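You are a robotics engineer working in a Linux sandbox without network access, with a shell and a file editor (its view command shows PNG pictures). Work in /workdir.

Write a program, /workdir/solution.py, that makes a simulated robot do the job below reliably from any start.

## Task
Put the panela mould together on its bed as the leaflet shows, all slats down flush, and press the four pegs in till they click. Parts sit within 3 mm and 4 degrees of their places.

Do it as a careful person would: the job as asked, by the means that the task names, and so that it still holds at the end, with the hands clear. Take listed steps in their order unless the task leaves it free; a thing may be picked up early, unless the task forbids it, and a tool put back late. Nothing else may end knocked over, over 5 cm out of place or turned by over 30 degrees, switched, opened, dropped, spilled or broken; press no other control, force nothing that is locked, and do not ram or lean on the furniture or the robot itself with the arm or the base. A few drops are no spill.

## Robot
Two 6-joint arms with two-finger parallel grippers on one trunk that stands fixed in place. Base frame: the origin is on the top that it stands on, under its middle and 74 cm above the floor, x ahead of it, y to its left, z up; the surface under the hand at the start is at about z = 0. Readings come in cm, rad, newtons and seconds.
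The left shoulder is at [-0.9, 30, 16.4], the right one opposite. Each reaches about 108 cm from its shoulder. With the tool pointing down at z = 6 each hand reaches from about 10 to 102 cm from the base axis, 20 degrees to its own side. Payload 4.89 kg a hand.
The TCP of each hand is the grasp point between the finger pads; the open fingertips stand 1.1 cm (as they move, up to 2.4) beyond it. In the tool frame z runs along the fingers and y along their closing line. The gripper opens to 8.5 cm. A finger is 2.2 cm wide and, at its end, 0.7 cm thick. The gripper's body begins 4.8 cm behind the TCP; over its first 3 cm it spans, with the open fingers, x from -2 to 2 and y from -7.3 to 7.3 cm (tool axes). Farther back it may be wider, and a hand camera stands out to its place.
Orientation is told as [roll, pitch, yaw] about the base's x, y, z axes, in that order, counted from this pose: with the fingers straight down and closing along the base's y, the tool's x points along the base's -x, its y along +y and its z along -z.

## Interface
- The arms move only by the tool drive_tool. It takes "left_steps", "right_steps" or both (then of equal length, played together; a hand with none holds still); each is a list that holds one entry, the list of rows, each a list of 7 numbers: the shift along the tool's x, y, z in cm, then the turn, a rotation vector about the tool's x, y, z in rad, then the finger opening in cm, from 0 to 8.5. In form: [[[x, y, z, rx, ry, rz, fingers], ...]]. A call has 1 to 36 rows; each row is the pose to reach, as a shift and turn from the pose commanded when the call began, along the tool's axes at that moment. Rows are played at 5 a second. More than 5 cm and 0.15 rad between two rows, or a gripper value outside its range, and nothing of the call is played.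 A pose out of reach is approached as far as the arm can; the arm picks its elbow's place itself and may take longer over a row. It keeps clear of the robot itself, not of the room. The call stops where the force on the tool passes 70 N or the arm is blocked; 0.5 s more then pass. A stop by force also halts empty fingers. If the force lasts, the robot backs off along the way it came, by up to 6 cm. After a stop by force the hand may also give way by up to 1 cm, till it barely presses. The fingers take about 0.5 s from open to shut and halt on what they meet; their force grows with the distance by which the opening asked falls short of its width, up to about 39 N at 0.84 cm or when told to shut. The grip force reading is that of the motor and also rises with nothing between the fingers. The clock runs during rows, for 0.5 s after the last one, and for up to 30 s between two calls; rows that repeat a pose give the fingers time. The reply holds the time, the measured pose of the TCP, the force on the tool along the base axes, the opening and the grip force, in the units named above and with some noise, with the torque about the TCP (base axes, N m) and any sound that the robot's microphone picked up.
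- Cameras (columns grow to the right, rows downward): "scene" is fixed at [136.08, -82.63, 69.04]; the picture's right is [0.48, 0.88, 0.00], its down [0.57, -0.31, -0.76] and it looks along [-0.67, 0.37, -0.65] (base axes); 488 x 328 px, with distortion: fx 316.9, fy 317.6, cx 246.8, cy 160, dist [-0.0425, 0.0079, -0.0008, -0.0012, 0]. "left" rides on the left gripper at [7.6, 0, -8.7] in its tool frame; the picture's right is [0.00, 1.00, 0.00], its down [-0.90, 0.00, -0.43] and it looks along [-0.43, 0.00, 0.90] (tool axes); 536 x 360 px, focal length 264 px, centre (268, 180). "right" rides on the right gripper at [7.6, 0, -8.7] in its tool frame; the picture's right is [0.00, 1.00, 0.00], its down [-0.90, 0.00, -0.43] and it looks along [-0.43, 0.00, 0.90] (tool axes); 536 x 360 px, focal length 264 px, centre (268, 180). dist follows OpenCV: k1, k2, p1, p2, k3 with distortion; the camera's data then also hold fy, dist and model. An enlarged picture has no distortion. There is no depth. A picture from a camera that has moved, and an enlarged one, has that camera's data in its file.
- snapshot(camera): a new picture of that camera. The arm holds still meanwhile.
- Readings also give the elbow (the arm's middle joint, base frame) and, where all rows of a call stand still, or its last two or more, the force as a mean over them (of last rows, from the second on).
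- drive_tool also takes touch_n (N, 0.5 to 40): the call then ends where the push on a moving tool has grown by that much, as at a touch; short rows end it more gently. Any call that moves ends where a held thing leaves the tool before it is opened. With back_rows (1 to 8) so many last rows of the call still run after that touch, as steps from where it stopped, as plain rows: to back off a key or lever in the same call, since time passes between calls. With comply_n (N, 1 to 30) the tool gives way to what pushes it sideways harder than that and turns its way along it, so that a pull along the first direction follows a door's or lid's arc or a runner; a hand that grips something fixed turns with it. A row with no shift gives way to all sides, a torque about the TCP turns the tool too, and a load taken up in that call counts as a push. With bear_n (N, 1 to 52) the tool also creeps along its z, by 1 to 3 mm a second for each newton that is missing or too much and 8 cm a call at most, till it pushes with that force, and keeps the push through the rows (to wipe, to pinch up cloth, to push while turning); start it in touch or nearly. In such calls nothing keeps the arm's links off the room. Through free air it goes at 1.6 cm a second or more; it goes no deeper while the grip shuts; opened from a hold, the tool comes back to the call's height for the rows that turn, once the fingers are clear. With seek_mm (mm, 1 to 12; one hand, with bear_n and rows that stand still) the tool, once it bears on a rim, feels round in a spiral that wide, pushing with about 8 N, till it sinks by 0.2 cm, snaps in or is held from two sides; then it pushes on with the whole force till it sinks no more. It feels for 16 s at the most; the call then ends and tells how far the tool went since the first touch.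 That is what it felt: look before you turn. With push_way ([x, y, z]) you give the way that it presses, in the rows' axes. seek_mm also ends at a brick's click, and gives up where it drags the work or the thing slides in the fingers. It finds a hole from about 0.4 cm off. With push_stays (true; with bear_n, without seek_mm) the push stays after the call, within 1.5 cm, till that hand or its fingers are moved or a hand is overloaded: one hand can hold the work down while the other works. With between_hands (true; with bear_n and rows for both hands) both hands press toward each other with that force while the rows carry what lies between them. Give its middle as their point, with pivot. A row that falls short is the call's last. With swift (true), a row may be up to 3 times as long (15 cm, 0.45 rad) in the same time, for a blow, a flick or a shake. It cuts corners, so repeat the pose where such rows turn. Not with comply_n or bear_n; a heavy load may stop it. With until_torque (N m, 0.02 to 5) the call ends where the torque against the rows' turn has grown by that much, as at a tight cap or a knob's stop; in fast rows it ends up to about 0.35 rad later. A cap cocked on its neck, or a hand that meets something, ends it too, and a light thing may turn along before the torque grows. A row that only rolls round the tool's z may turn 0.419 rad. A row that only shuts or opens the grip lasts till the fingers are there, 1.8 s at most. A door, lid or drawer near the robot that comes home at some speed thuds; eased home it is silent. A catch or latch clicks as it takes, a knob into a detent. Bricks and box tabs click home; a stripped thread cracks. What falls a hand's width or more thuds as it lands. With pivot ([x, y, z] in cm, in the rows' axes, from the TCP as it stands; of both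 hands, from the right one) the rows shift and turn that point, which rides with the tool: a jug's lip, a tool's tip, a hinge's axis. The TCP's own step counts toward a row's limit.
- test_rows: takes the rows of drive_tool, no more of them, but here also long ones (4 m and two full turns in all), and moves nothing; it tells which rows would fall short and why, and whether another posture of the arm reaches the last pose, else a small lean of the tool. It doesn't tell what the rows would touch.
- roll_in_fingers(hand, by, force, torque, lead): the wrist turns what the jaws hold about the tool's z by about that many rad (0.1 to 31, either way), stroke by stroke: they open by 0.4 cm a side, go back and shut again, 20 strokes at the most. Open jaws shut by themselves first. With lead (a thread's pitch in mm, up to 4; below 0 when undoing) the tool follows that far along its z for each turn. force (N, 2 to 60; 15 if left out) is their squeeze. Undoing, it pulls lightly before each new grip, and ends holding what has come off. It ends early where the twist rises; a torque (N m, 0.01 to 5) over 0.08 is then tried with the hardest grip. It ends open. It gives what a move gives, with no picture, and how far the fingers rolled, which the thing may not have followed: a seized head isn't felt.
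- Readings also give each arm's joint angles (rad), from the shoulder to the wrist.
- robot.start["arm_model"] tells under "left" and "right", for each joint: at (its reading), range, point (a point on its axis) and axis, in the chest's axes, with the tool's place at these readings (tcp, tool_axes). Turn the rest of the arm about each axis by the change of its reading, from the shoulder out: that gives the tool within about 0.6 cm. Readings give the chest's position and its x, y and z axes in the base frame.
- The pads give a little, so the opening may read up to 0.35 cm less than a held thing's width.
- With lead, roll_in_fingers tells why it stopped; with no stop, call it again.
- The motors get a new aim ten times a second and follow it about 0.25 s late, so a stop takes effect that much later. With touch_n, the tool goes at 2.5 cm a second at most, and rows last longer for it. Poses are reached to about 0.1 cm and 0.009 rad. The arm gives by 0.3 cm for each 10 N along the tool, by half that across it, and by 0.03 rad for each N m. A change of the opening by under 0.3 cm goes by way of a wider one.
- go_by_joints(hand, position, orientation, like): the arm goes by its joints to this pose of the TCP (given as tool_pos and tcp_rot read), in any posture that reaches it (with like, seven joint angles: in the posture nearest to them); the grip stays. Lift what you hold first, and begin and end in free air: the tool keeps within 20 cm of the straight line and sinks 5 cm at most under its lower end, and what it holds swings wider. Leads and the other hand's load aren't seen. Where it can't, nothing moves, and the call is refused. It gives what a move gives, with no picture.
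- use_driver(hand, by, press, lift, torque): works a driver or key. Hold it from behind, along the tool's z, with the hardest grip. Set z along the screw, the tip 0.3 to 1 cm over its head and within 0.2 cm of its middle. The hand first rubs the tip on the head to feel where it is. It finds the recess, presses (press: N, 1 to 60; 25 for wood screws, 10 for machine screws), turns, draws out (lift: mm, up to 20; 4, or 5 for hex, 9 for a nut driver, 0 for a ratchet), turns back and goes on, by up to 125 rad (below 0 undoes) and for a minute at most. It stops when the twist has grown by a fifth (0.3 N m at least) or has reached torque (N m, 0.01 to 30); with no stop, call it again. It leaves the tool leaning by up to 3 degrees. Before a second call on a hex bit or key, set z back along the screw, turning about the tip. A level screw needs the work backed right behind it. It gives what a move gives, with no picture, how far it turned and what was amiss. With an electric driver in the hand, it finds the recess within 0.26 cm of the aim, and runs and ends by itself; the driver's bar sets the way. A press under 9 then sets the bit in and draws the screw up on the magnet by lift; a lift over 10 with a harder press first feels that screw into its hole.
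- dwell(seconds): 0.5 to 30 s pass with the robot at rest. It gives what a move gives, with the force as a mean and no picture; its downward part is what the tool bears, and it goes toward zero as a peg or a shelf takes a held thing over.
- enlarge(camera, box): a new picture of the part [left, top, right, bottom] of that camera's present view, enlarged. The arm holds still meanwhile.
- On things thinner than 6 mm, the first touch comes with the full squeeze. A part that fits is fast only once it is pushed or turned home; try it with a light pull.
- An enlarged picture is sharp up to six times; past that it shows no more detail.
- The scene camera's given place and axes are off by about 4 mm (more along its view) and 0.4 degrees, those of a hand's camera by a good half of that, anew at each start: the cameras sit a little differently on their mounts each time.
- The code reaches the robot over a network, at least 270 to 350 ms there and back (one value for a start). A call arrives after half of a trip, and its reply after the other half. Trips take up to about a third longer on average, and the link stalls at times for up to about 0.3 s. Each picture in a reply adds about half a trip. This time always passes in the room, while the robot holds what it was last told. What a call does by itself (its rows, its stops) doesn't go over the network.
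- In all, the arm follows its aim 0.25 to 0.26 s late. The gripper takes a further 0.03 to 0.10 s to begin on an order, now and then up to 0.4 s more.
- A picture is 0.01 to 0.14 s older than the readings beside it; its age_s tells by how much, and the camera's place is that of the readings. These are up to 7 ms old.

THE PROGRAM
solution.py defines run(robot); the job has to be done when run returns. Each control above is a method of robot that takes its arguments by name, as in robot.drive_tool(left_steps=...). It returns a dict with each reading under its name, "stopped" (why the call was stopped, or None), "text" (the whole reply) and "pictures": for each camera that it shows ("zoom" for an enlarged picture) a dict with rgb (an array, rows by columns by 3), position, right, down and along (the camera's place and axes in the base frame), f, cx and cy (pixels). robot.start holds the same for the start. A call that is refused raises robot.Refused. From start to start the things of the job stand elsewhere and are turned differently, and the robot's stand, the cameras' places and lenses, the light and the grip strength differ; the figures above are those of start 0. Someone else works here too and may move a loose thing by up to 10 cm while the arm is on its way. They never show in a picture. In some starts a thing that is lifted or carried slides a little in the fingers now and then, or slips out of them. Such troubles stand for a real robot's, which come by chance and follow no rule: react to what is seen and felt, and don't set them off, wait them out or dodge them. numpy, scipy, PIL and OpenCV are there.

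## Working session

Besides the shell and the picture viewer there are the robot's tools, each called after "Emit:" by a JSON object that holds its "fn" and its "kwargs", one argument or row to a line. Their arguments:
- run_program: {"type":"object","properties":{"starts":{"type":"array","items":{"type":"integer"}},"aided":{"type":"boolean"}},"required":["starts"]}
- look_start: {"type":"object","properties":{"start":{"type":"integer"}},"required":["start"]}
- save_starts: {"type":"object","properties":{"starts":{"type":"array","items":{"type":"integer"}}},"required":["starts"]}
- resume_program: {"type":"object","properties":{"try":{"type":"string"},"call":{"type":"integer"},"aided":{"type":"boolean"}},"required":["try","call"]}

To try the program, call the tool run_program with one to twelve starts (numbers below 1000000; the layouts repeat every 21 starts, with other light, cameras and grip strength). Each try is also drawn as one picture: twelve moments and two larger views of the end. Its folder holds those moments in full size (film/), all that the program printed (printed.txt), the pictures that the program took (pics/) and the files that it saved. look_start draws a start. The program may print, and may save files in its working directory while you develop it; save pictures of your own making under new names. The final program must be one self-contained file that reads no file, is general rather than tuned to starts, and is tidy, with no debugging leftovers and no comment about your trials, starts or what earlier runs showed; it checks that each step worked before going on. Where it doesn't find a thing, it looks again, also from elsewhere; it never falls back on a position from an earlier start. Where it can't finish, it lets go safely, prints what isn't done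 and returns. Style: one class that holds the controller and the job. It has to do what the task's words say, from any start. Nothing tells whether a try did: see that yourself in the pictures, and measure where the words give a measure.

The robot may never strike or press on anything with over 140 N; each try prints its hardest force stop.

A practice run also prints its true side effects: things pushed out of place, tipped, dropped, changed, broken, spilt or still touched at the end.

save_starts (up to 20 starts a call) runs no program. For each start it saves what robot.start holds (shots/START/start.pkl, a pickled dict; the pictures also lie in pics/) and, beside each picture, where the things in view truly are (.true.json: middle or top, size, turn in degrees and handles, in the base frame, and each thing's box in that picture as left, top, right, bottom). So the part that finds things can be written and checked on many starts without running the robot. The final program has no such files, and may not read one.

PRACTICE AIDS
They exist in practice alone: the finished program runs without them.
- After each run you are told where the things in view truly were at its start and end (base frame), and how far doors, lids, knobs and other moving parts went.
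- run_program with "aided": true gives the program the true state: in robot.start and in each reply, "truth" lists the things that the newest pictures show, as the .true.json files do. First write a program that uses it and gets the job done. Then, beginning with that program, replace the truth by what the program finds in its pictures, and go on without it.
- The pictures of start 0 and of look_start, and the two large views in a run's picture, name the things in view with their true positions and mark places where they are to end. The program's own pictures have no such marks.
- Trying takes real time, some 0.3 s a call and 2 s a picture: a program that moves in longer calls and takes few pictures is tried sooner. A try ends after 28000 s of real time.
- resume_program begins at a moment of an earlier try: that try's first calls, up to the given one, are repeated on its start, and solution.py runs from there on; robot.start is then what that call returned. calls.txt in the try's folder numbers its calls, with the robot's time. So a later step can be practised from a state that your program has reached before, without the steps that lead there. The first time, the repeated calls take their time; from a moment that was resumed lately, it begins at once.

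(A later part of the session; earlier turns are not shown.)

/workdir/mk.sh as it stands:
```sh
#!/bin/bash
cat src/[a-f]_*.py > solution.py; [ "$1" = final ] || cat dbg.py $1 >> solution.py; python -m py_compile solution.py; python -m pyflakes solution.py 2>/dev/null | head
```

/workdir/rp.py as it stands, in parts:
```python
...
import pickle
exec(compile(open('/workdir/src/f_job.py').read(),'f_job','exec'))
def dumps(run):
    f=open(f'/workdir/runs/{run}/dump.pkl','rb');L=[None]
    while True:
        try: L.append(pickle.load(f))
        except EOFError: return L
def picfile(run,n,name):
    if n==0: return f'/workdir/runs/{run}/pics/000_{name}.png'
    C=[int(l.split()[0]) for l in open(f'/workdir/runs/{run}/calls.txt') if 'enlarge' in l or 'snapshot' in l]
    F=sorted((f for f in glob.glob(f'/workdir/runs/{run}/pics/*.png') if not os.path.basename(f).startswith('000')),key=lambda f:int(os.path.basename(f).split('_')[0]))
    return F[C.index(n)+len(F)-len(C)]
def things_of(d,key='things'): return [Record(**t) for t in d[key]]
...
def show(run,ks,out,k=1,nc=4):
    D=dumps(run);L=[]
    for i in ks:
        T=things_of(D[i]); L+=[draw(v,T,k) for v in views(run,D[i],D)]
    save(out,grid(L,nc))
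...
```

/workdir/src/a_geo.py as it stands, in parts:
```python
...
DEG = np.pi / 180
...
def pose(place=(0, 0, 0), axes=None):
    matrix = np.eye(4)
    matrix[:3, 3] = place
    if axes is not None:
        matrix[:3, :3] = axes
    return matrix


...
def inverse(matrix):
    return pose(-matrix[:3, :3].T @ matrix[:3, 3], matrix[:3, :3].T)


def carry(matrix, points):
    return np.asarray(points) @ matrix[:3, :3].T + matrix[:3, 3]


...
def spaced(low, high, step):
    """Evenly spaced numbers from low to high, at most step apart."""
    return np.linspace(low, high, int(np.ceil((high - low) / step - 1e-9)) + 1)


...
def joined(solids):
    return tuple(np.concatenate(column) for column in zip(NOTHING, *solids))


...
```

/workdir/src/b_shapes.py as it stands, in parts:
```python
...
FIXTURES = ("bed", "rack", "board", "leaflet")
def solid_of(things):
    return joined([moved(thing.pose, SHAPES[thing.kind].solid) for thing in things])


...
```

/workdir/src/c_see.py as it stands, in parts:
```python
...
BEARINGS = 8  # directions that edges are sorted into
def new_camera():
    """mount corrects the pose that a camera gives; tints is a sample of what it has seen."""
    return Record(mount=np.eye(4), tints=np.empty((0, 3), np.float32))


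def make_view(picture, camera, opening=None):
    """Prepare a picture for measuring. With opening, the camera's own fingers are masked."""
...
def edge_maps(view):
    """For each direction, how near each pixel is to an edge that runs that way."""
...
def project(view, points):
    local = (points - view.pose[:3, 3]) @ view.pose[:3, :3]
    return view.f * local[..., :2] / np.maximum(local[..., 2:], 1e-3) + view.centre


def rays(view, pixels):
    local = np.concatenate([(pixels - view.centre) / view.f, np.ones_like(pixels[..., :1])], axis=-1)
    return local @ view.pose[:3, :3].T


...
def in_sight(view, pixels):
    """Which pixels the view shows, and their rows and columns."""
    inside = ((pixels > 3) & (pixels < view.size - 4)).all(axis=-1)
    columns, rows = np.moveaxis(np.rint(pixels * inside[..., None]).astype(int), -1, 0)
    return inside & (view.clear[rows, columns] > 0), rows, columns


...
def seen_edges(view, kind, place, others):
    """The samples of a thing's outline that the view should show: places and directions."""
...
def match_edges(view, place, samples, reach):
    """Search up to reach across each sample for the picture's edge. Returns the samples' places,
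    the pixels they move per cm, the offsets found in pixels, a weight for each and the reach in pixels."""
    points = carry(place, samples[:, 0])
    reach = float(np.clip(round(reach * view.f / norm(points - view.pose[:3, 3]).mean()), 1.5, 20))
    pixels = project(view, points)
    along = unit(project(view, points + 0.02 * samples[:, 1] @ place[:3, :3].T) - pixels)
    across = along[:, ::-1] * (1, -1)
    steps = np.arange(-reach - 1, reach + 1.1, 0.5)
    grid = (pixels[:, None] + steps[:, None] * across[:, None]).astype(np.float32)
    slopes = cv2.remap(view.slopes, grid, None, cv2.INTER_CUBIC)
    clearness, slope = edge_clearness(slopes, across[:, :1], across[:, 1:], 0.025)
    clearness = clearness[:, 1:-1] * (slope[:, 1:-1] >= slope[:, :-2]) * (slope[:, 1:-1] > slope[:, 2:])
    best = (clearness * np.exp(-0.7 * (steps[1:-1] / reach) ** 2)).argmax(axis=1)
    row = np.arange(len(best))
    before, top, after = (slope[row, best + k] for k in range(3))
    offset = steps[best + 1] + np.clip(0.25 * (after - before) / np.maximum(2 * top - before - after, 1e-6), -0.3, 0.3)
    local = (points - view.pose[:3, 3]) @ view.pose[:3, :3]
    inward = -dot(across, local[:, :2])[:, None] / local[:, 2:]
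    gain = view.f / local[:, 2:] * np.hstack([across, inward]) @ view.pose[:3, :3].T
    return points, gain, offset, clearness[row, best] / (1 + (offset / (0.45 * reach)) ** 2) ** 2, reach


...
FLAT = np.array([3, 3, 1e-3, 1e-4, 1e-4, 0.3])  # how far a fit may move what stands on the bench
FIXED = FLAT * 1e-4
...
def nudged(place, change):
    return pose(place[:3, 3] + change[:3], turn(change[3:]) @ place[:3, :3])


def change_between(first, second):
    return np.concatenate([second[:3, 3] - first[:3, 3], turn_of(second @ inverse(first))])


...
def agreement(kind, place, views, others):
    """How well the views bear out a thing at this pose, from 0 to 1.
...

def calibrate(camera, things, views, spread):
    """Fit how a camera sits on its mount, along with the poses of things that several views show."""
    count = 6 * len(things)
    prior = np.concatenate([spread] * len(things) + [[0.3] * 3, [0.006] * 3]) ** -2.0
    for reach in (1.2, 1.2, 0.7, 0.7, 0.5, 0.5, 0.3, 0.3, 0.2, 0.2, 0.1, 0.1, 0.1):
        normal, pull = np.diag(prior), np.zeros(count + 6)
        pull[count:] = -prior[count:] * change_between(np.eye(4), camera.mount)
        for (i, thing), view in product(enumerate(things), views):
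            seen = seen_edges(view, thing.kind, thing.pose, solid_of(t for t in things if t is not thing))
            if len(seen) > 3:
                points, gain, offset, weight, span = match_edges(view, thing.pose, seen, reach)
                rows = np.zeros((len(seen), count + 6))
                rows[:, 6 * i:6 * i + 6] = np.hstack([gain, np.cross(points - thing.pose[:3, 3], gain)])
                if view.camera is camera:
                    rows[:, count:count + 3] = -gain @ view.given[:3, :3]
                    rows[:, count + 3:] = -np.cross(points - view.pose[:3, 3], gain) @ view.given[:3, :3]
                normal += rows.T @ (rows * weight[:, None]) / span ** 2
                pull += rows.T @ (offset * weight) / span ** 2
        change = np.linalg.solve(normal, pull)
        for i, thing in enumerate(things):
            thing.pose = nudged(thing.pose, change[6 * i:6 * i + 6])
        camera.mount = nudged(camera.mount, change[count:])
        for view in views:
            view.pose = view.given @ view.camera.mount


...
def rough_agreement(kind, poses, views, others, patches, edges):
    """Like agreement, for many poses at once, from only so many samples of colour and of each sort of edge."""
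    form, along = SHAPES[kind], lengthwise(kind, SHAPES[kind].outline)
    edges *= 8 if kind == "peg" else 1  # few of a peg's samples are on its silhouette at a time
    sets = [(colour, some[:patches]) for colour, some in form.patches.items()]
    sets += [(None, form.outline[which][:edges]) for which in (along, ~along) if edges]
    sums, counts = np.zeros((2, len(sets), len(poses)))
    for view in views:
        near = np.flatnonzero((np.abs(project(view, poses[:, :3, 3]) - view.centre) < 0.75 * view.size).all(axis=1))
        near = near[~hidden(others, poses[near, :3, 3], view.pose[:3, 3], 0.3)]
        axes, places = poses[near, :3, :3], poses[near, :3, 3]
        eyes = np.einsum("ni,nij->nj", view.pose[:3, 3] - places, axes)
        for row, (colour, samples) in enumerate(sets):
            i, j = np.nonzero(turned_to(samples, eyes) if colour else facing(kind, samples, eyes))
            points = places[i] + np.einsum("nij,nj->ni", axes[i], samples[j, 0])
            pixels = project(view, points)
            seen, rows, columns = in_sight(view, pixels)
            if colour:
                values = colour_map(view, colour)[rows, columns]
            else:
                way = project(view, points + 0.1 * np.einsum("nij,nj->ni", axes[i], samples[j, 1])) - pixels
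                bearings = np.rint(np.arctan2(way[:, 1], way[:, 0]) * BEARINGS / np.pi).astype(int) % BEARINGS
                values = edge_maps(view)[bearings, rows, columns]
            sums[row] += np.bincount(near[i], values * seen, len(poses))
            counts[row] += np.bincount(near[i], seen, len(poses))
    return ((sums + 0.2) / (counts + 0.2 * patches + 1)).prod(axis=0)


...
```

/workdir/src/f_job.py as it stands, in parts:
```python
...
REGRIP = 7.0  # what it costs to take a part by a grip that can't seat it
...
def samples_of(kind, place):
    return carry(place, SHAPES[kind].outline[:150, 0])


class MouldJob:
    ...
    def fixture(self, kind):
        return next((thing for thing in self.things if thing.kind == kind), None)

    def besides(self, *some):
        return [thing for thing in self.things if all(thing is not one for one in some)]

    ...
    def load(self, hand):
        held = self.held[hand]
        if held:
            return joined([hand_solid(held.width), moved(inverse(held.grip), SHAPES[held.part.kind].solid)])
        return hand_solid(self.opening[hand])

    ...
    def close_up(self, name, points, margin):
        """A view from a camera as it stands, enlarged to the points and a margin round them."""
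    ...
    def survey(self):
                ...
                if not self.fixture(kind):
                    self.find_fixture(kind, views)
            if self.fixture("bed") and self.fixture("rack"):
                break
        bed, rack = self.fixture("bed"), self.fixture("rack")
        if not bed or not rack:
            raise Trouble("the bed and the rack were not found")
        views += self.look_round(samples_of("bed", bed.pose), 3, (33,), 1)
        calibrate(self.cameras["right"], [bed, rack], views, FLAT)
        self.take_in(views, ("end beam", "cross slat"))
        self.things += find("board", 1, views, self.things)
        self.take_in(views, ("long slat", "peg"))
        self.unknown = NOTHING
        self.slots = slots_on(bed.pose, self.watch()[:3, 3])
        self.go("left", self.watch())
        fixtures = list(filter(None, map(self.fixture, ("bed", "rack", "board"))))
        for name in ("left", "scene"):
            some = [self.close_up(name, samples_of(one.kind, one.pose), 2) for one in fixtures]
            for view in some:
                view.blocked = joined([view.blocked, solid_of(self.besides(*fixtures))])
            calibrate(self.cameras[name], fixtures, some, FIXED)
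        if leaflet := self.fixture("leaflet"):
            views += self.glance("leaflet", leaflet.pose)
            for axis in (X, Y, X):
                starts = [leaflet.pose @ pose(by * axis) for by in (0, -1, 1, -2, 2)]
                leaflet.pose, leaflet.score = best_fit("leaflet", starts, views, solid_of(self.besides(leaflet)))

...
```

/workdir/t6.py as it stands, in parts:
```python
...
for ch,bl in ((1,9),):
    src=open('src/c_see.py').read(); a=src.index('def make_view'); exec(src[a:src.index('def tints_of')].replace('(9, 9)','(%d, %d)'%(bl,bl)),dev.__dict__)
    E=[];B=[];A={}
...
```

View /workdir/v/a.png

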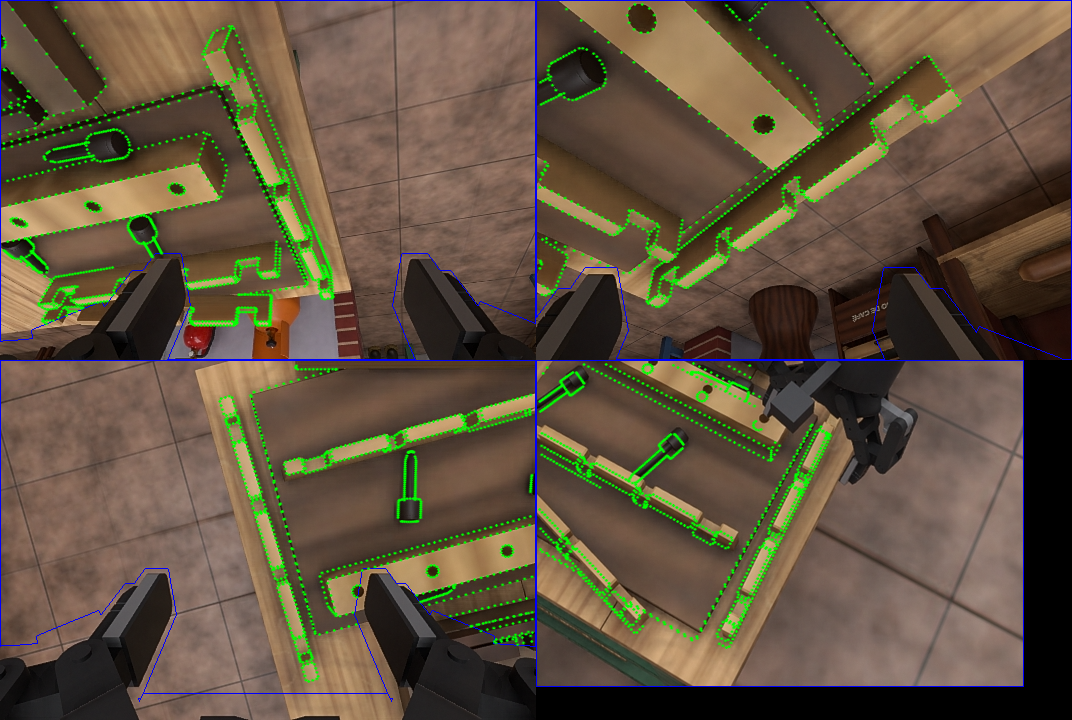

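```bash
cd /workdir && python - <<'E'
p='src/c_see.py'; s=open(p).read()
s=s.replace('''def calibrate(camera, things, views, spread):
    """Fit how a camera sits on its mount, along with the poses of things that several views show."""
    count = 6 * len(things)
    prior = np.concatenate([spread] * len(things) + [[0.3] * 3, [0.006] * 3]) ** -2.0
    for reach in (1.2, 1.2, 0.7, 0.7, 0.5, 0.5, 0.3, 0.3, 0.2, 0.2, 0.1, 0.1, 0.1):
''','''def remount(camera, views, change):
    camera.mount = nudged(camera.mount, change)
    for view in views:
        view.pose = view.given @ view.camera.mount


def aim_roughly(camera, things, views):
    """Turn a camera on its mount to where the outlines of the things meet the most edges."""
    turns = np.array(list(product(spaced(-0.026, 0.026, 0.001), repeat=2)))
    scores = np.zeros(len(turns))
    for thing, view in product(things, views):
        seen = seen_edges(view, thing.kind, thing.pose, solid_of(t for t in things if t is not thing))[:150]
        points = carry(thing.pose, seen[:, 0])
        bearings = bearings_of(view, points, seen[:, 1] @ thing.pose[:3, :3].T)
        inside, rows, columns = in_sight(view, project(view, points) + view.f * turns[:, None, ::-1] * (-1, 1))
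        scores += (edge_maps(view)[bearings, rows, columns] * inside).sum(axis=1)
    remount(camera, views, np.array([0, 0, 0, *turns[scores.argmax()], 0]))


def calibrate(camera, things, views, spread, reaches):
    """Fit how a camera sits on its mount, along with the poses of things that several views show."""
    count = 6 * len(things)
    prior = np.concatenate([spread] * len(things) + [[0.3] * 3, [0.006] * 3]) ** -2.0
    for reach in np.repeat(reaches, 2):
''')
s=s.replace('''                if view.camera is camera:
                    rows[:, count:count + 3] = -gain @ view.given[:3, :3]
                    rows[:, count + 3:] = -np.cross(points - view.pose[:3, 3], gain) @ view.given[:3, :3]
''','''                rows[:, count:count + 3] = -gain @ view.given[:3, :3]
                rows[:, count + 3:] = -np.cross(points - view.pose[:3, 3], gain) @ view.given[:3, :3]
''')
s=s.replace('''        camera.mount = nudged(camera.mount, change[count:])
        for view in views:
            view.pose = view.given @ view.camera.mount
''','''        remount(camera, views, change[count:])
''')
s=s.replace('''                way = project(view, points + 0.1 * np.einsum("nij,nj->ni", axes[i], samples[j, 1])) - pixels
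                bearings = np.rint(np.arctan2(way[:, 1], way[:, 0]) * BEARINGS / np.pi).astype(int) % BEARINGS
''','''                bearings = bearings_of(view, points, np.einsum("nij,nj->ni", axes[i], samples[j, 1]))
''')
s=s.replace('''            pixels = project(view, points)
            seen, rows, columns = in_sight(view, pixels)
            if colour:''','''            seen, rows, columns = in_sight(view, project(view, points))
            if colour:''')
s=s.replace('''def rays(view, pixels):''','''def bearings_of(view, points, directions):
    """Which of the edge maps goes with each of the edges through these points."""
    way = project(view, points + 0.1 * directions) - project(view, points)
    return np.rint(np.arctan2(way[:, 1], way[:, 0]) * BEARINGS / np.pi).astype(int) % BEARINGS


def rays(view, pixels):''')
open(p,'w').write(s)
p='src/f_job.py'; s=open(p).read()
s=s.replace('calibrate(self.cameras["right"], [bed, rack], views, FLAT)','calibrate(self.cameras["right"], [bed, rack], views, FLAT, (1.2, 0.7, 0.5, 0.3, 0.2, 0.1, 0.1))')
old=s[s.index('        fixtures = list(filter(None, map(self.fixture, ("bed", "rack", "board"))))'):s.index('        if leaflet := self.fixture("leaflet"):')]
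new='''        for name in ("left", "scene"):
            some = [self.close_up(name, samples_of(thing.kind, thing.pose), 3)
                    for thing in filter(None, map(self.fixture, FIXTURES[:3]))]
            for view in some:
                view.blocked = joined([view.blocked, solid_of(filter(None, [self.fixture("leaflet")]))])
            marks = self.besides(self.fixture("leaflet"))
            aim_roughly(self.cameras[name], marks, some)
            calibrate(self.cameras[name], marks, some, FIXED, (0.5, 0.35, 0.2, 0.1))
'''
s=s.replace(old,new)
open(p,'w').write(s)
E
cat > q4.py <<'E'
from rp import *
for run in sys.argv[1:]:
    D=dumps(run); T=things_of(D[3],'before'); n0=max(v['n'] for v in D[2]['views'])+2; tints=[x['tints'] for x in D[1:] if x['tints']][-1]
    old={v['name']:inverse(v['given'])@v['pose'] for d in D[3:6] for v in d['views']}
    for j,name in enumerate(('left','scene')):
        cam=new_camera(); cam.tints=np.tile(tints[name],(8,1)); V=[make_view(load(picfile(run,n0+3*j+i,name)),cam,8.5 if j==0 else None) for i in range(3)]
        M=[t for t in T if t.kind!='leaflet']
        for v in V: v.blocked=solid_of(t for t in T if t.kind=='leaflet')
        def sc(): return np.mean([agreement(t.kind,t.pose,V,solid_of(o for o in M if o is not t)) for t in M]).round(2)
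        def ch(): return (change_between(np.eye(4),cam.mount)/(1,1,1,DEG,DEG,DEG)).round(2)
        cam.mount=old[name]; remount(cam,V,np.zeros(6)); a=(sc(),ch()); cam.mount=np.eye(4); remount(cam,V,np.zeros(6)); t0=time.time()
        aim_roughly(cam,M,V); b=(sc(),ch()[3:5]); calibrate(cam,M,V,FIXED,(.5,.35,.2,.1)); print(run,name,*a,'|',*b,'|',sc(),ch(),'%.1fs'%(time.time()-t0))
E
python q4.py 012_start1 012_start15 014_start0 014_start2 014_start3 014_start4
```

```text
012_start1 left 0.57 [ 0.05 -0.1  -0.17 -0.06 -0.03 -0.11] | 0.59 [0.   0.06] | 0.67 [ 0.08 -0.13 -0.05 -0.1  -0.02 -0.13] 3.3s
012_start1 scene 0.52 [-0.22 -0.07 -0.12 -0.05 -0.23  0.29] | 0.38 [ 0.   -0.34] | 0.61 [-0.13  0.09  0.23  0.01 -0.25  0.3 ] 3.1s
012_start15 left 0.56 [-0.01 -0.07 -0.33  0.3  -0.08  0.03] | 0.45 [ 0.34 -0.11] | 0.64 [ 0.06 -0.13 -0.21  0.25 -0.11  0.03] 3.1s
012_start15 scene 0.54 [-0.13  0.17  0.15  0.08  0.2  -0.33] | 0.43 [0.   0.17] | 0.61 [-0.12  0.34  0.4   0.18  0.2  -0.32] 3.0s
014_start0 left 0.55 [-0.23  0.1  -0.4   0.06 -0.14 -0.01] | 0.41 [ 0.   -0.34] | 0.66 [-0.08  0.07 -0.3   0.03 -0.24  0.01] 2.8s
014_start0 scene 0.58 [ 0.16  0.48 -0.46  0.51 -0.07  0.15] | 0.52 [0.29 0.06] | 0.68 [ 0.26  0.21 -0.33  0.39 -0.11  0.15] 2.6s
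014_start2 left 0.56 [ 0.02  0.02 -0.26 -0.31 -0.08  0.08] | 0.53 [-0.29  0.  ] | 0.66 [ 0.13 -0.01 -0.16 -0.34 -0.14  0.02] 3.2s
014_start2 scene 0.12 [-0.19 -0.21  0.54 -0.05 -0.23  0.09] | 0.29 [-0.34 -0.69] | 0.52 [-0.05 -0.02  1.12 -0.43 -0.66  0.08] 3.1s
014_start3 left 0.57 [-0.18  0.02 -0.46 -0.13 -0.15 -0.1 ] | 0.36 [-0.17 -0.29] | 0.61 [-0.25 -0.01 -0.38 -0.16 -0.1  -0.02] 2.9s
014_start3 scene 0.53 [ 0.53 -0.03 -0.79  0.4  -0.17  0.09] | 0.42 [0.4  0.11] | 0.59 [ 0.33  0.01 -0.58  0.42 -0.07  0.04] 3.0s
014_start4 left 0.48 [-0.15  0.23 -0.01 -0.2  -0.15 -0.01] | 0.42 [-0.46 -0.29] | 0.62 [-0.07  0.21  0.16 -0.23 -0.2  -0.02] 3.2s
014_start4 scene 0.43 [ 0.04 -0.02 -0.04  0.1   0.04  0.01] | 0.45 [0.11 0.06] | 0.52 [ 0.17 -0.01  0.25  0.12 -0.01 -0.  ] 3.1s
```

```bash
cd /workdir && sed -i 's/\[\[0.3\] \* 3, \[0.006\] \* 3\]/[[0.3, 0.3, 0.6], [0.007] * 3]/' src/c_see.py && sed -i 's/FIXED, (0.5, 0.35, 0.2, 0.1))/FIXED, (0.6, 0.5, 0.4, 0.3, 0.2, 0.1))/' src/f_job.py && sed -i 's/(.5,.35,.2,.1)/(.6,.5,.4,.3,.2,.1)/' q4.py && python q4.py 014_start2 014_start4 && ./mk.sh
```

```text
014_start2 left 0.56 [ 0.02  0.02 -0.26 -0.31 -0.08  0.08] | 0.53 [-0.29  0.  ] | 0.66 [ 0.13 -0.01 -0.16 -0.34 -0.15  0.02] 3.4s
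014_start2 scene 0.12 [-0.19 -0.21  0.54 -0.05 -0.23  0.09] | 0.29 [-0.34 -0.69] | 0.52 [-0.01  0.01  1.15 -0.41 -0.69  0.09] 3.5s
014_start4 left 0.48 [-0.15  0.23 -0.01 -0.2  -0.15 -0.01] | 0.42 [-0.46 -0.29] | 0.62 [-0.07  0.21  0.16 -0.23 -0.2  -0.02] 3.5s
014_start4 scene 0.43 [ 0.04 -0.02 -0.04  0.1   0.04  0.01] | 0.45 [0.11 0.06] | 0.52 [ 0.17  0.02  0.28  0.13 -0.    0.  ] 3.4s
```

Emit:
{"fn": "run_program", "kwargs": {
  "starts": [2,3,4,5],
  "aided": true
}}

```text
start 2: the program ran to its end; ended at 1415 s after 639 calls; force stops 0; side effects: none; picture: runs/016_start2/film.png
truly, at the start (base frame, cm): panela mould bed middle [62.8, -40.1, 2.2], turned 133.0 degrees; long slat middle [91.9, -70.3, 2.8], turned 30.0 degrees; long slat middle [89.5, -62.6, 2.8], turned -135.0 degrees; long slat middle [97.4, -46.3, 1.8], turned 137.0 degrees; cross slat middle [58.4, -17.4, 2.8], turned 48.0 degrees; end beam middle [45.2, -16.5, 2.8], turned -139.0 degrees; cross slat middle [41.1, -13.2, 2.8], turned -139.0 degrees; end beam middle [36.9, -0.1, 2.6], turned 22.0 degrees; locking peg middle [87.8, -58.0, 1.8], turned -152.0 degrees; locking peg middle [81.1, -49.0, 1.8], turned 133.0 degrees; locking peg middle [77.4, -28.5, 3.5], turned 94.0 degrees; locking peg middle [77.1, -67.0, 1.8], turned -158.0 degrees; cross slat board middle [42.9, -13.9, 0.5], turned 131.0 degrees; mould leaflet middle [35.0, -54.8, 13.3], turned 121.0 degrees; red t-shirt middle [19.1, 15.5, 3.5]
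truly, at the end (base frame, cm): panela mould bed middle [62.8, -40.1, 2.2], turned 133.0 degrees; long slat middle [67.4, -35.9, 4.9], turned 133.0 degrees; long slat middle [62.8, -40.1, 4.9], turned -47.0 degrees; long slat middle [58.3, -44.3, 4.9], turned 133.0 degrees; cross slat middle [65.2, -42.7, 4.9], turned 43.0 degrees; end beam middle [70.3, -48.2, 4.9], turned -137.0 degrees; cross slat middle [60.4, -37.5, 4.9], turned -137.0 degrees; end beam middle [55.3, -32.0, 4.9], turned 43.0 degrees; locking peg middle [48.7, -38.2, 5.2], turned -123.0 degrees; locking peg middle [80.0, -47.5, 1.4], turned 51.0 degrees; locking peg middle [63.7, -54.4, 5.2], turned 81.0 degrees; locking peg middle [77.0, -42.0, 5.2], turned -24.0 degrees; long slat board middle [86.6, -59.7, 2.3], turned 135.0 degrees; cross slat board middle [42.9, -13.9, 0.5], turned 131.0 degrees
Trying again: there is no clear way for the right hand.
Trying again: there is no clear way for the right hand.
Trying again: there is no clear way for the right hand.
Trying again: there is no clear way for the right hand.
Trying again: there is no clear way for the right hand.
Trying again: there is no clear way for the right hand.
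Trying again: there is no clear way for the right hand.
Trying again: there is no clear way for the right hand.
Trying again: there is no clear way for the right hand.
Trying again: there is no clear way for the right hand.
Trying again: there is no clear way for the right hand.
Trying again: the fingers can't get at the peg.
Trying again: the fingers can't get at the peg.
Trying again: the fingers can't get at the peg.
Trying again: the fingers can't get at the peg.
Trying again: the fingers can't get at the peg.
Trying again: the fingers can't get at the peg.
Trying again: the fingers can't get at the peg.
Trying again: the fingers can't get at the peg.
Trying again: the fingers can't get at the peg.
Trying again: the fingers can't get at the peg.
Trying again: the fingers can't get at the peg.
Trying again: the fingers can't get at the peg.
Trying again: the fingers can't get at the peg.
Trying again: the fingers can't get at the peg.
Trying again: the fingers can't get at the peg.
Trying again: the fingers can't get at the peg.
Trying again: the fingers can't get at the peg.
Trying again: the fingers can't get at the peg.
Stopping: the mould could not be finished. Not in place: peg.

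start 3: the program ran to its end; ended at 1040 s after 485 calls; force stops 0; side effects: none; picture: runs/016_start3/film.png
truly, at the start (base frame, cm): panela mould bed middle [62.9, -39.8, 2.2], turned -132.0 degrees; long slat middle [95.2, -70.2, 2.8], turned 54.0 degrees; long slat middle [89.7, -64.0, 2.8], turned -140.0 degrees; long slat middle [86.1, -59.9, 2.8], turned -140.0 degrees; cross slat middle [49.9, -28.1, 1.1], turned 28.0 degrees; end beam middle [41.0, -22.4, 2.8], turned 44.0 degrees; cross slat middle [38.9, -12.2, 2.8], turned -137.0 degrees; end beam middle [27.8, -2.3, 2.5], turned 173.0 degrees; locking peg middle [85.2, -34.4, 3.5], turned -165.0 degrees; locking peg middle [75.5, -49.3, 0.8], turned -179.0 degrees; locking peg middle [87.4, -53.8, 1.8], turned -51.0 degrees; locking peg middle [93.8, -44.7, 3.5], turned 42.0 degrees; mould leaflet middle [43.4, -62.8, 13.3], turned 143.0 degrees; cross slat board middle [40.6, -14.0, 0.5], turned 133.0 degrees; red t-shirt middle [19.1, 15.5, 3.5]
truly, at the end (base frame, cm): panela mould bed middle [62.9, -39.8, 2.2], turned -132.0 degrees; long slat middle [58.3, -35.7, 4.9], turned 48.0 degrees; long slat middle [67.5, -44.0, 4.9], turned -132.0 degrees; long slat middle [62.9, -39.8, 4.9], turned -132.0 degrees; cross slat middle [65.2, -37.3, 4.9], turned -42.0 degrees; end beam middle [70.2, -31.6, 4.9], turned -42.0 degrees; cross slat middle [60.6, -42.4, 4.9], turned 138.0 degrees; end beam middle [55.5, -48.1, 4.9], turned 138.0 degrees; locking peg middle [62.3, -54.1, 5.2], turned -176.0 degrees; locking peg middle [77.0, -37.7, 5.2], turned -108.0 degrees; locking peg middle [63.5, -25.5, 5.2], turned -105.0 degrees; locking peg middle [48.8, -41.9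, 5.2], turned 23.0 degrees; mould leaflet middle [43.4, -62.8, 13.3], turned 143.0 degrees; long slat board middle [87.1, -61.0, 2.3], turned 130.0 degrees; cross slat board middle [40.6, -14.0, 0.5], turned 133.0 degrees
Trying again: the end beam seems to have moved.
The mould is together, with all slats flush and the four pegs pressed home.

start 4: the program ran to its end; ended at 1065 s after 516 calls; force stops 0; side effects: none; picture: runs/016_start4/film.png
truly, at the start (base frame, cm): panela mould bed middle [60.7, -39.5, 2.2], turned 136.0 degrees; long slat middle [75.6, -72.3, 1.8], turned 134.0 degrees; long slat middle [93.5, -64.6, 2.8], turned -130.0 degrees; long slat middle [84.9, -56.9, 2.8], turned -136.0 degrees; cross slat middle [28.5, -5.5, 0.6], turned 46.0 degrees; end beam middle [42.9, -20.4, 2.8], turned 49.0 degrees; cross slat middle [43.8, -12.1, 2.8], turned 36.0 degrees; end beam middle [33.2, -10.9, 2.8], turned -133.0 degrees; locking peg middle [65.8, -19.4, 3.5], turned -64.0 degrees; locking peg middle [93.2, -73.8, 3.5], turned 128.0 degrees; locking peg middle [89.0, -59.4, 1.8], turned 106.0 degrees; locking peg middle [69.7, -58.1, 1.8], turned 125.0 degrees; mould leaflet middle [49.3, -65.8, 13.3], turned 138.0 degrees; cross slat board middle [39.4, -16.8, 0.5], turned 137.0 degrees; red t-shirt middle [19.1, 15.5, 3.5]
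truly, at the end (base frame, cm): panela mould bed middle [60.7, -39.5, 2.2], turned 136.0 degrees; long slat middle [65.0, -35.0, 4.9], turned 136.0 degrees; long slat middle [60.7, -39.5, 4.9], turned -44.0 degrees; long slat middle [56.5, -44.0, 4.9], turned 136.0 degrees; cross slat middle [58.2, -37.1, 4.9], turned 46.0 degrees; end beam middle [68.7, -47.0, 4.9], turned 46.0 degrees; cross slat middle [63.2, -41.9, 4.9], turned 46.0 degrees; end beam middle [52.8, -31.9, 4.9], turned -134.0 degrees; locking peg middle [62.4, -53.7, 5.2], turned -35.0 degrees; locking peg middle [46.5, -38.5, 5.2], turned 171.0 degrees; locking peg middle [74.9, -40.5, 5.2], turned 167.0 degrees; locking peg middle [59.0, -25.3, 5.2], turned -136.0 degrees; mould leaflet middle [49.3, -65.8, 13.3], turned 138.0 degrees; long slat board middle [86.0, -58.1, 2.3], turned 134.0 degrees
The mould is together, with all slats flush and the four pegs pressed home.

start 5: the program ran to its end; ended at 897 s after 430 calls; force stops 0; side effects: none; picture: runs/016_start5/film.png
truly, at the start (base frame, cm): panela mould bed middle [62.2, -39.6, 2.2], turned 136.0 degrees; long slat middle [93.4, -66.4, 2.8], turned -135.0 degrees; long slat middle [82.7, -73.2, 2.8], turned 45.0 degrees; long slat middle [76.7, -68.4, 2.8], turned -137.0 degrees; cross slat middle [55.8, -15.4, 2.8], turned 43.0 degrees; end beam middle [28.0, -7.1, 1.8], turned 59.0 degrees; cross slat middle [44.4, -20.0, 2.8], turned 46.0 degrees; end beam middle [41.0, -17.2, 2.8], turned -134.0 degrees; locking peg middle [70.3, -65.6, 3.5], turned -90.0 degrees; locking peg middle [87.0, -39.7, 3.5], turned -175.0 degrees; locking peg middle [76.2, -52.2, 1.8], turned -31.0 degrees; locking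 peg middle [73.6, -27.6, 3.5], turned 129.0 degrees; mould leaflet middle [37.7, -55.7, 13.3], turned 147.0 degrees; cross slat board middle [42.2, -16.3, 0.5], turned 137.0 degrees; red t-shirt middle [19.1, 15.5, 3.5]
truly, at the end (base frame, cm): panela mould bed middle [62.2, -39.6, 2.2], turned 136.0 degrees; long slat middle [66.5, -35.1, 4.9], turned 136.0 degrees; long slat middle [62.2, -39.5, 4.9], turned 136.0 degrees; long slat middle [57.9, -44.0, 4.9], turned 136.0 degrees; cross slat middle [64.8, -42.0, 4.9], turned 46.0 degrees; end beam middle [54.3, -31.8, 4.9], turned 46.0 degrees; cross slat middle [59.7, -37.1, 4.9], turned 46.0 degrees; end beam middle [70.1, -47.3, 4.9], turned -134.0 degrees; locking peg middle [76.4, -40.7, 5.2], turned -80.0 degrees; locking peg middle [63.7, -53.7, 5.2], turned 101.0 degrees; locking peg middle [60.7, -25.4, 5.2], turned 166.0 degrees; locking peg middle [47.9, -38.4, 5.2], turned 128.0 degrees; cross slat board middle [42.2, -16.3, 0.5], turned 137.0 degrees; mould leaflet middle [37.7, -55.7, 13.3], turned 147.0 degrees
truly, parts that move: snack box lid turns from 90 (shut) to 0 (open) degrees: 0 at the start, 0 to 0 on the way, 0 at the end
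The mould is together, with all slats flush and the four pegs pressed home.
```

```bash
cd /workdir; cat > lg.sh <<'E'
#!/bin/bash
# lg.sh run [from-call to-call] : compact log
awk -F'[][|]' -v a=${2:-0} -v b=${3:-99999} '$2>=a && $2<=b' runs/$1/log.txt | grep -v "RECOVER\| grasped\|FILL" | sed 's/the force on the tool changed by as much as was as[ked;]*/touch/; s/ (right hand)//; s/\[\] //' | cut -c1-${4:-210}
E
cat > sm.sh <<'E'
#!/bin/bash
# unusual events only
for r in "$@"; do echo "== $r $(tail -1 runs/$r/log.txt)"; grep -a "!!\|DRAG\|REGRIP\|SET_DOWN\|SEARCH\|LOST\|EXC" runs/$r/log.txt | awk '{k=$0; sub(/^[^ ]* */,"",k); if(k!=p) print; p=k}' | cut -c1-150 | head -${N:-14}
awk '/CHECK_MOULD/{s=""} /look_into/{s=s" "$4":"$8"/"$10} END{print "  final:",s}' runs/$r/log.txt; done
E
chmod +x lg.sh sm.sh; ./sm.sh 016_start{2,3,4,5}
```

```text
== 016_start2 [639|1415|384] END
[110|257|96]   !! go there is no clear way for the right hand 
[468|966|258]   DRAG (82.74 -47.18 2.07|h2.6 t83.1) (np.float64(16.19500001316887), '(81.93 -47.13 5.29|h133.2 t160.0)', array([0.78, 2.9 , 0.  ]))
[484|1009|266]   !! pick the fingers can't get at the peg 
[493|1034|274]   DRAG (81.90 -46.28 2.25|h13.3 t70.6) None
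[493|1034|274]   !! pick the fingers can't get at the peg 
[502|1059|283]   DRAG (81.91 -46.28 2.26|h14.8 t70.5) None
[502|1059|283]   !! pick the fingers can't get at the peg 
[511|1084|292]   DRAG (81.90 -46.28 2.25|h5.5 t70.7) None
[511|1084|292]   !! pick the fingers can't get at the peg 
[520|1109|300]   DRAG (81.90 -46.27 2.24|h-14.7 t70.8) None
[520|1109|300]   !! pick the fingers can't get at the peg 
[529|1133|307]   DRAG (81.91 -46.27 2.26|h-18.1 t70.6) None
[529|1133|307]   !! pick the fingers can't get at the peg 
[538|1155|313]   DRAG (81.90 -46.27 2.27|h5.9 t70.6) None
  final:  long:0.75/0.07 long:0.70/0.06 long:0.76/0.06 cros:0.84/0.08 cros:0.82/0.05 end:0.82/0.11 end:0.82/0.12 peg:0.69/2.48 peg:0.58/2.01 peg:0.67/2.53
== 016_start3 [485|1040|236] END
[173|390|124] REGRIP
[229|501|141]   !! pick the end beam seems to have moved 
[411|857|198]   DRAG (85.53 -55.38 1.98|h-85.3 t83.8) (np.float64(10.159366594617323), '(85.53 -55.38 5.35|h135.0 t180.0)', array([ 0.55, -2.95,  0.  
[432|915|205] SET_DOWN
  final:  long:0.68/0.08 long:0.72/0.06 long:0.71/0.07 cros:0.79/0.05 cros:0.79/0.07 end:0.75/0.12 end:0.76/0.08 peg:0.72/0.07 peg:0.71/0.08 peg:0.69/0.07 peg:0.69/0.16
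== 016_start4 [516|1065|228] END
[181|389|124]   DRAG (28.51 -5.47 0.59|h-133.8 t90.3) (np.float64(8.794861990359868), '(28.51 -5.47 3.57|h180.0 t180.0)', array([0.72, 2.91, 0.  ]))
[203|453|128] REGRIP
[401|808|184] SET_DOWN
  final:  long:0.65/0.07 long:0.65/0.07 long:0.63/0.07 cros:0.69/0.05 cros:0.67/0.05 end:0.67/0.07 end:0.70/0.07 peg:0.73/0.13 peg:0.67/0.18 peg:0.68/0.09 peg:0.70/0.17
== 016_start5 [430|897|199] END
[376|773|170] SET_DOWN
  final:  long:0.66/0.05 long:0.65/0.05 long:0.69/0.06 cros:0.80/0.11 cros:0.76/0.06 end:0.74/0.08 end:0.74/0.10 peg:0.68/0.08 peg:0.71/0.06 peg:0.71/0.03 peg:0.72/0.11
```

```bash
cd /workdir && ./lg.sh 016_start2 100 125 | head -12; echo ...; ./lg.sh 016_start2 200 245 | head -20; echo; ./lg.sh 016_start2 440 485;  echo; ./lg.sh 016_start3 219 245
```

```text
[102|240|89]  look_into #8 long True lrs score 0.70 misfit 0.06 [-0.02 -0.02  0.  ] [-0.91  0.03 -0.08]
[110|257|93]  take_in #9 4  long(91.79 -70.29 2.73|h-149.9 t0.2)0.73 peg(86.58 -55.67 2.04|h138.1 t83.4)0.71 [1, 2, 2, 4]
[110|257|96]   !! go there is no clear way for the right hand 
[118|273|100]  take_in #10 4  long(91.79 -70.29 2.75|h-149.9 t0.2)0.74 peg(86.59 -55.68 2.02|h95.1 t83.8)0.72 [1, 2, 2, 4]
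[118|273|103]   !! go there is no clear way for the right hand 
...
[200|454|173]  grasp right (91.81 -69.09 4.98|h19.9 t135.8) w1.2 o4.2 cost5.8 grip (-0.62 0.00 2.62|h180.0 t165.0)
[212|470|177]   in hand #21 ['l', 'r', 's'] score 0.72 slid [ 0.2  -0.02  0.32] [-0.21  0.91 -0.37]
[219|478|179]   in hand #22 ['l', 'r', 's'] score 0.70 slid [ 0.   -0.05 -0.02] [ 0.    0.03 -0.07]
[222|490|180]  let_go right (67.29 -35.88 4.93|h-47.0 t0.0)
[227|493|182]  look_into #23 long True lrs score 0.76 misfit 0.06 [ 0.02  0.04 -0.  ] [-0.57  0.01  0.02]
[235|515|187]  take_in #24 4  cros(58.32 -17.36 2.78|h-131.8 t0.1)0.81 [0, 2, 2, 4]
[237|522|187]  grasp right (60.21 -15.24 4.58|h-131.8 t179.9) w1.2 o3.2 cost0.4 grip (2.84 0.00 1.80|h180.0 t180.0)

[444|915|246]   in hand #43 ['l', 'r', 's'] score 0.62 slid [-0.14  0.02  0.09] [-0.61 -0.09 -0.39]
[447|926|246]  let_go right (76.91 -41.96 10.18|h58.0 t0.2)
[452|929|246]  look_into #44 peg False lrs score 0.67 misfit 2.53 [-0.02 -0.03  2.52] [-0.02  0.59  1.3 ]
[452|929|246]  PRESS (76.90 -41.92 10.22|h-47.1 t0.0)
[457|942|246]    stop stopped in row 5: the force on the tool changed by as muc (76.92 -41.84 13.59|h-179.9 t179.8) [0.2, 0.4, 0.0] 0.0
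[458|945|246]      ['heard: snap'] (76.96 -41.92 11.09|h-179.9 t179.7) [-2.8, 0.3, 21.5] 0.0
[468|966|250]  take_in #45 4  peg(82.74 -47.18 2.07|h2.6 t83.1)0.69 [0, 0, 0, 1]
[468|966|258]   DRAG (82.74 -47.18 2.07|h2.6 t83.1) (np.float64(16.19500001316887), '(81.93 -47.13 5.29|h133.2 t160.0)', array([0.78, 2.9 , 0.  ]))
[473|987|258]    stop stopped in row 5: the force on the tool changed by as muc (81.91 -47.09 5.37|h133.1 t160.1) [0.0, -0.3, 0.5] 0.0
[484|1009|265]  take_in #46 4  peg(81.91 -46.31 2.30|h40.7 t70.6)0.71 [0, 0, 0, 1]
[484|1009|266]   !! pick the fingers can't get at the peg 

[226|488|141]  take_in #22 4  end (41.02 -22.38 2.75|h43.5 t0.1)0.83 [0, 0, 2, 4]
[229|501|141]   !! pick the end beam seems to have moved 
[238|522|145]  take_in #23 4  end (27.75 -2.31 2.43|h172.9 t4.5)0.83 [0, 0, 2, 4]
[240|529|146]  grasp right (24.81 -1.81 4.93|h172.9 t175.5) w2.2 o4.2 cost1.5 grip (-2.82 0.00 2.68|h180.0 t180.0)
```

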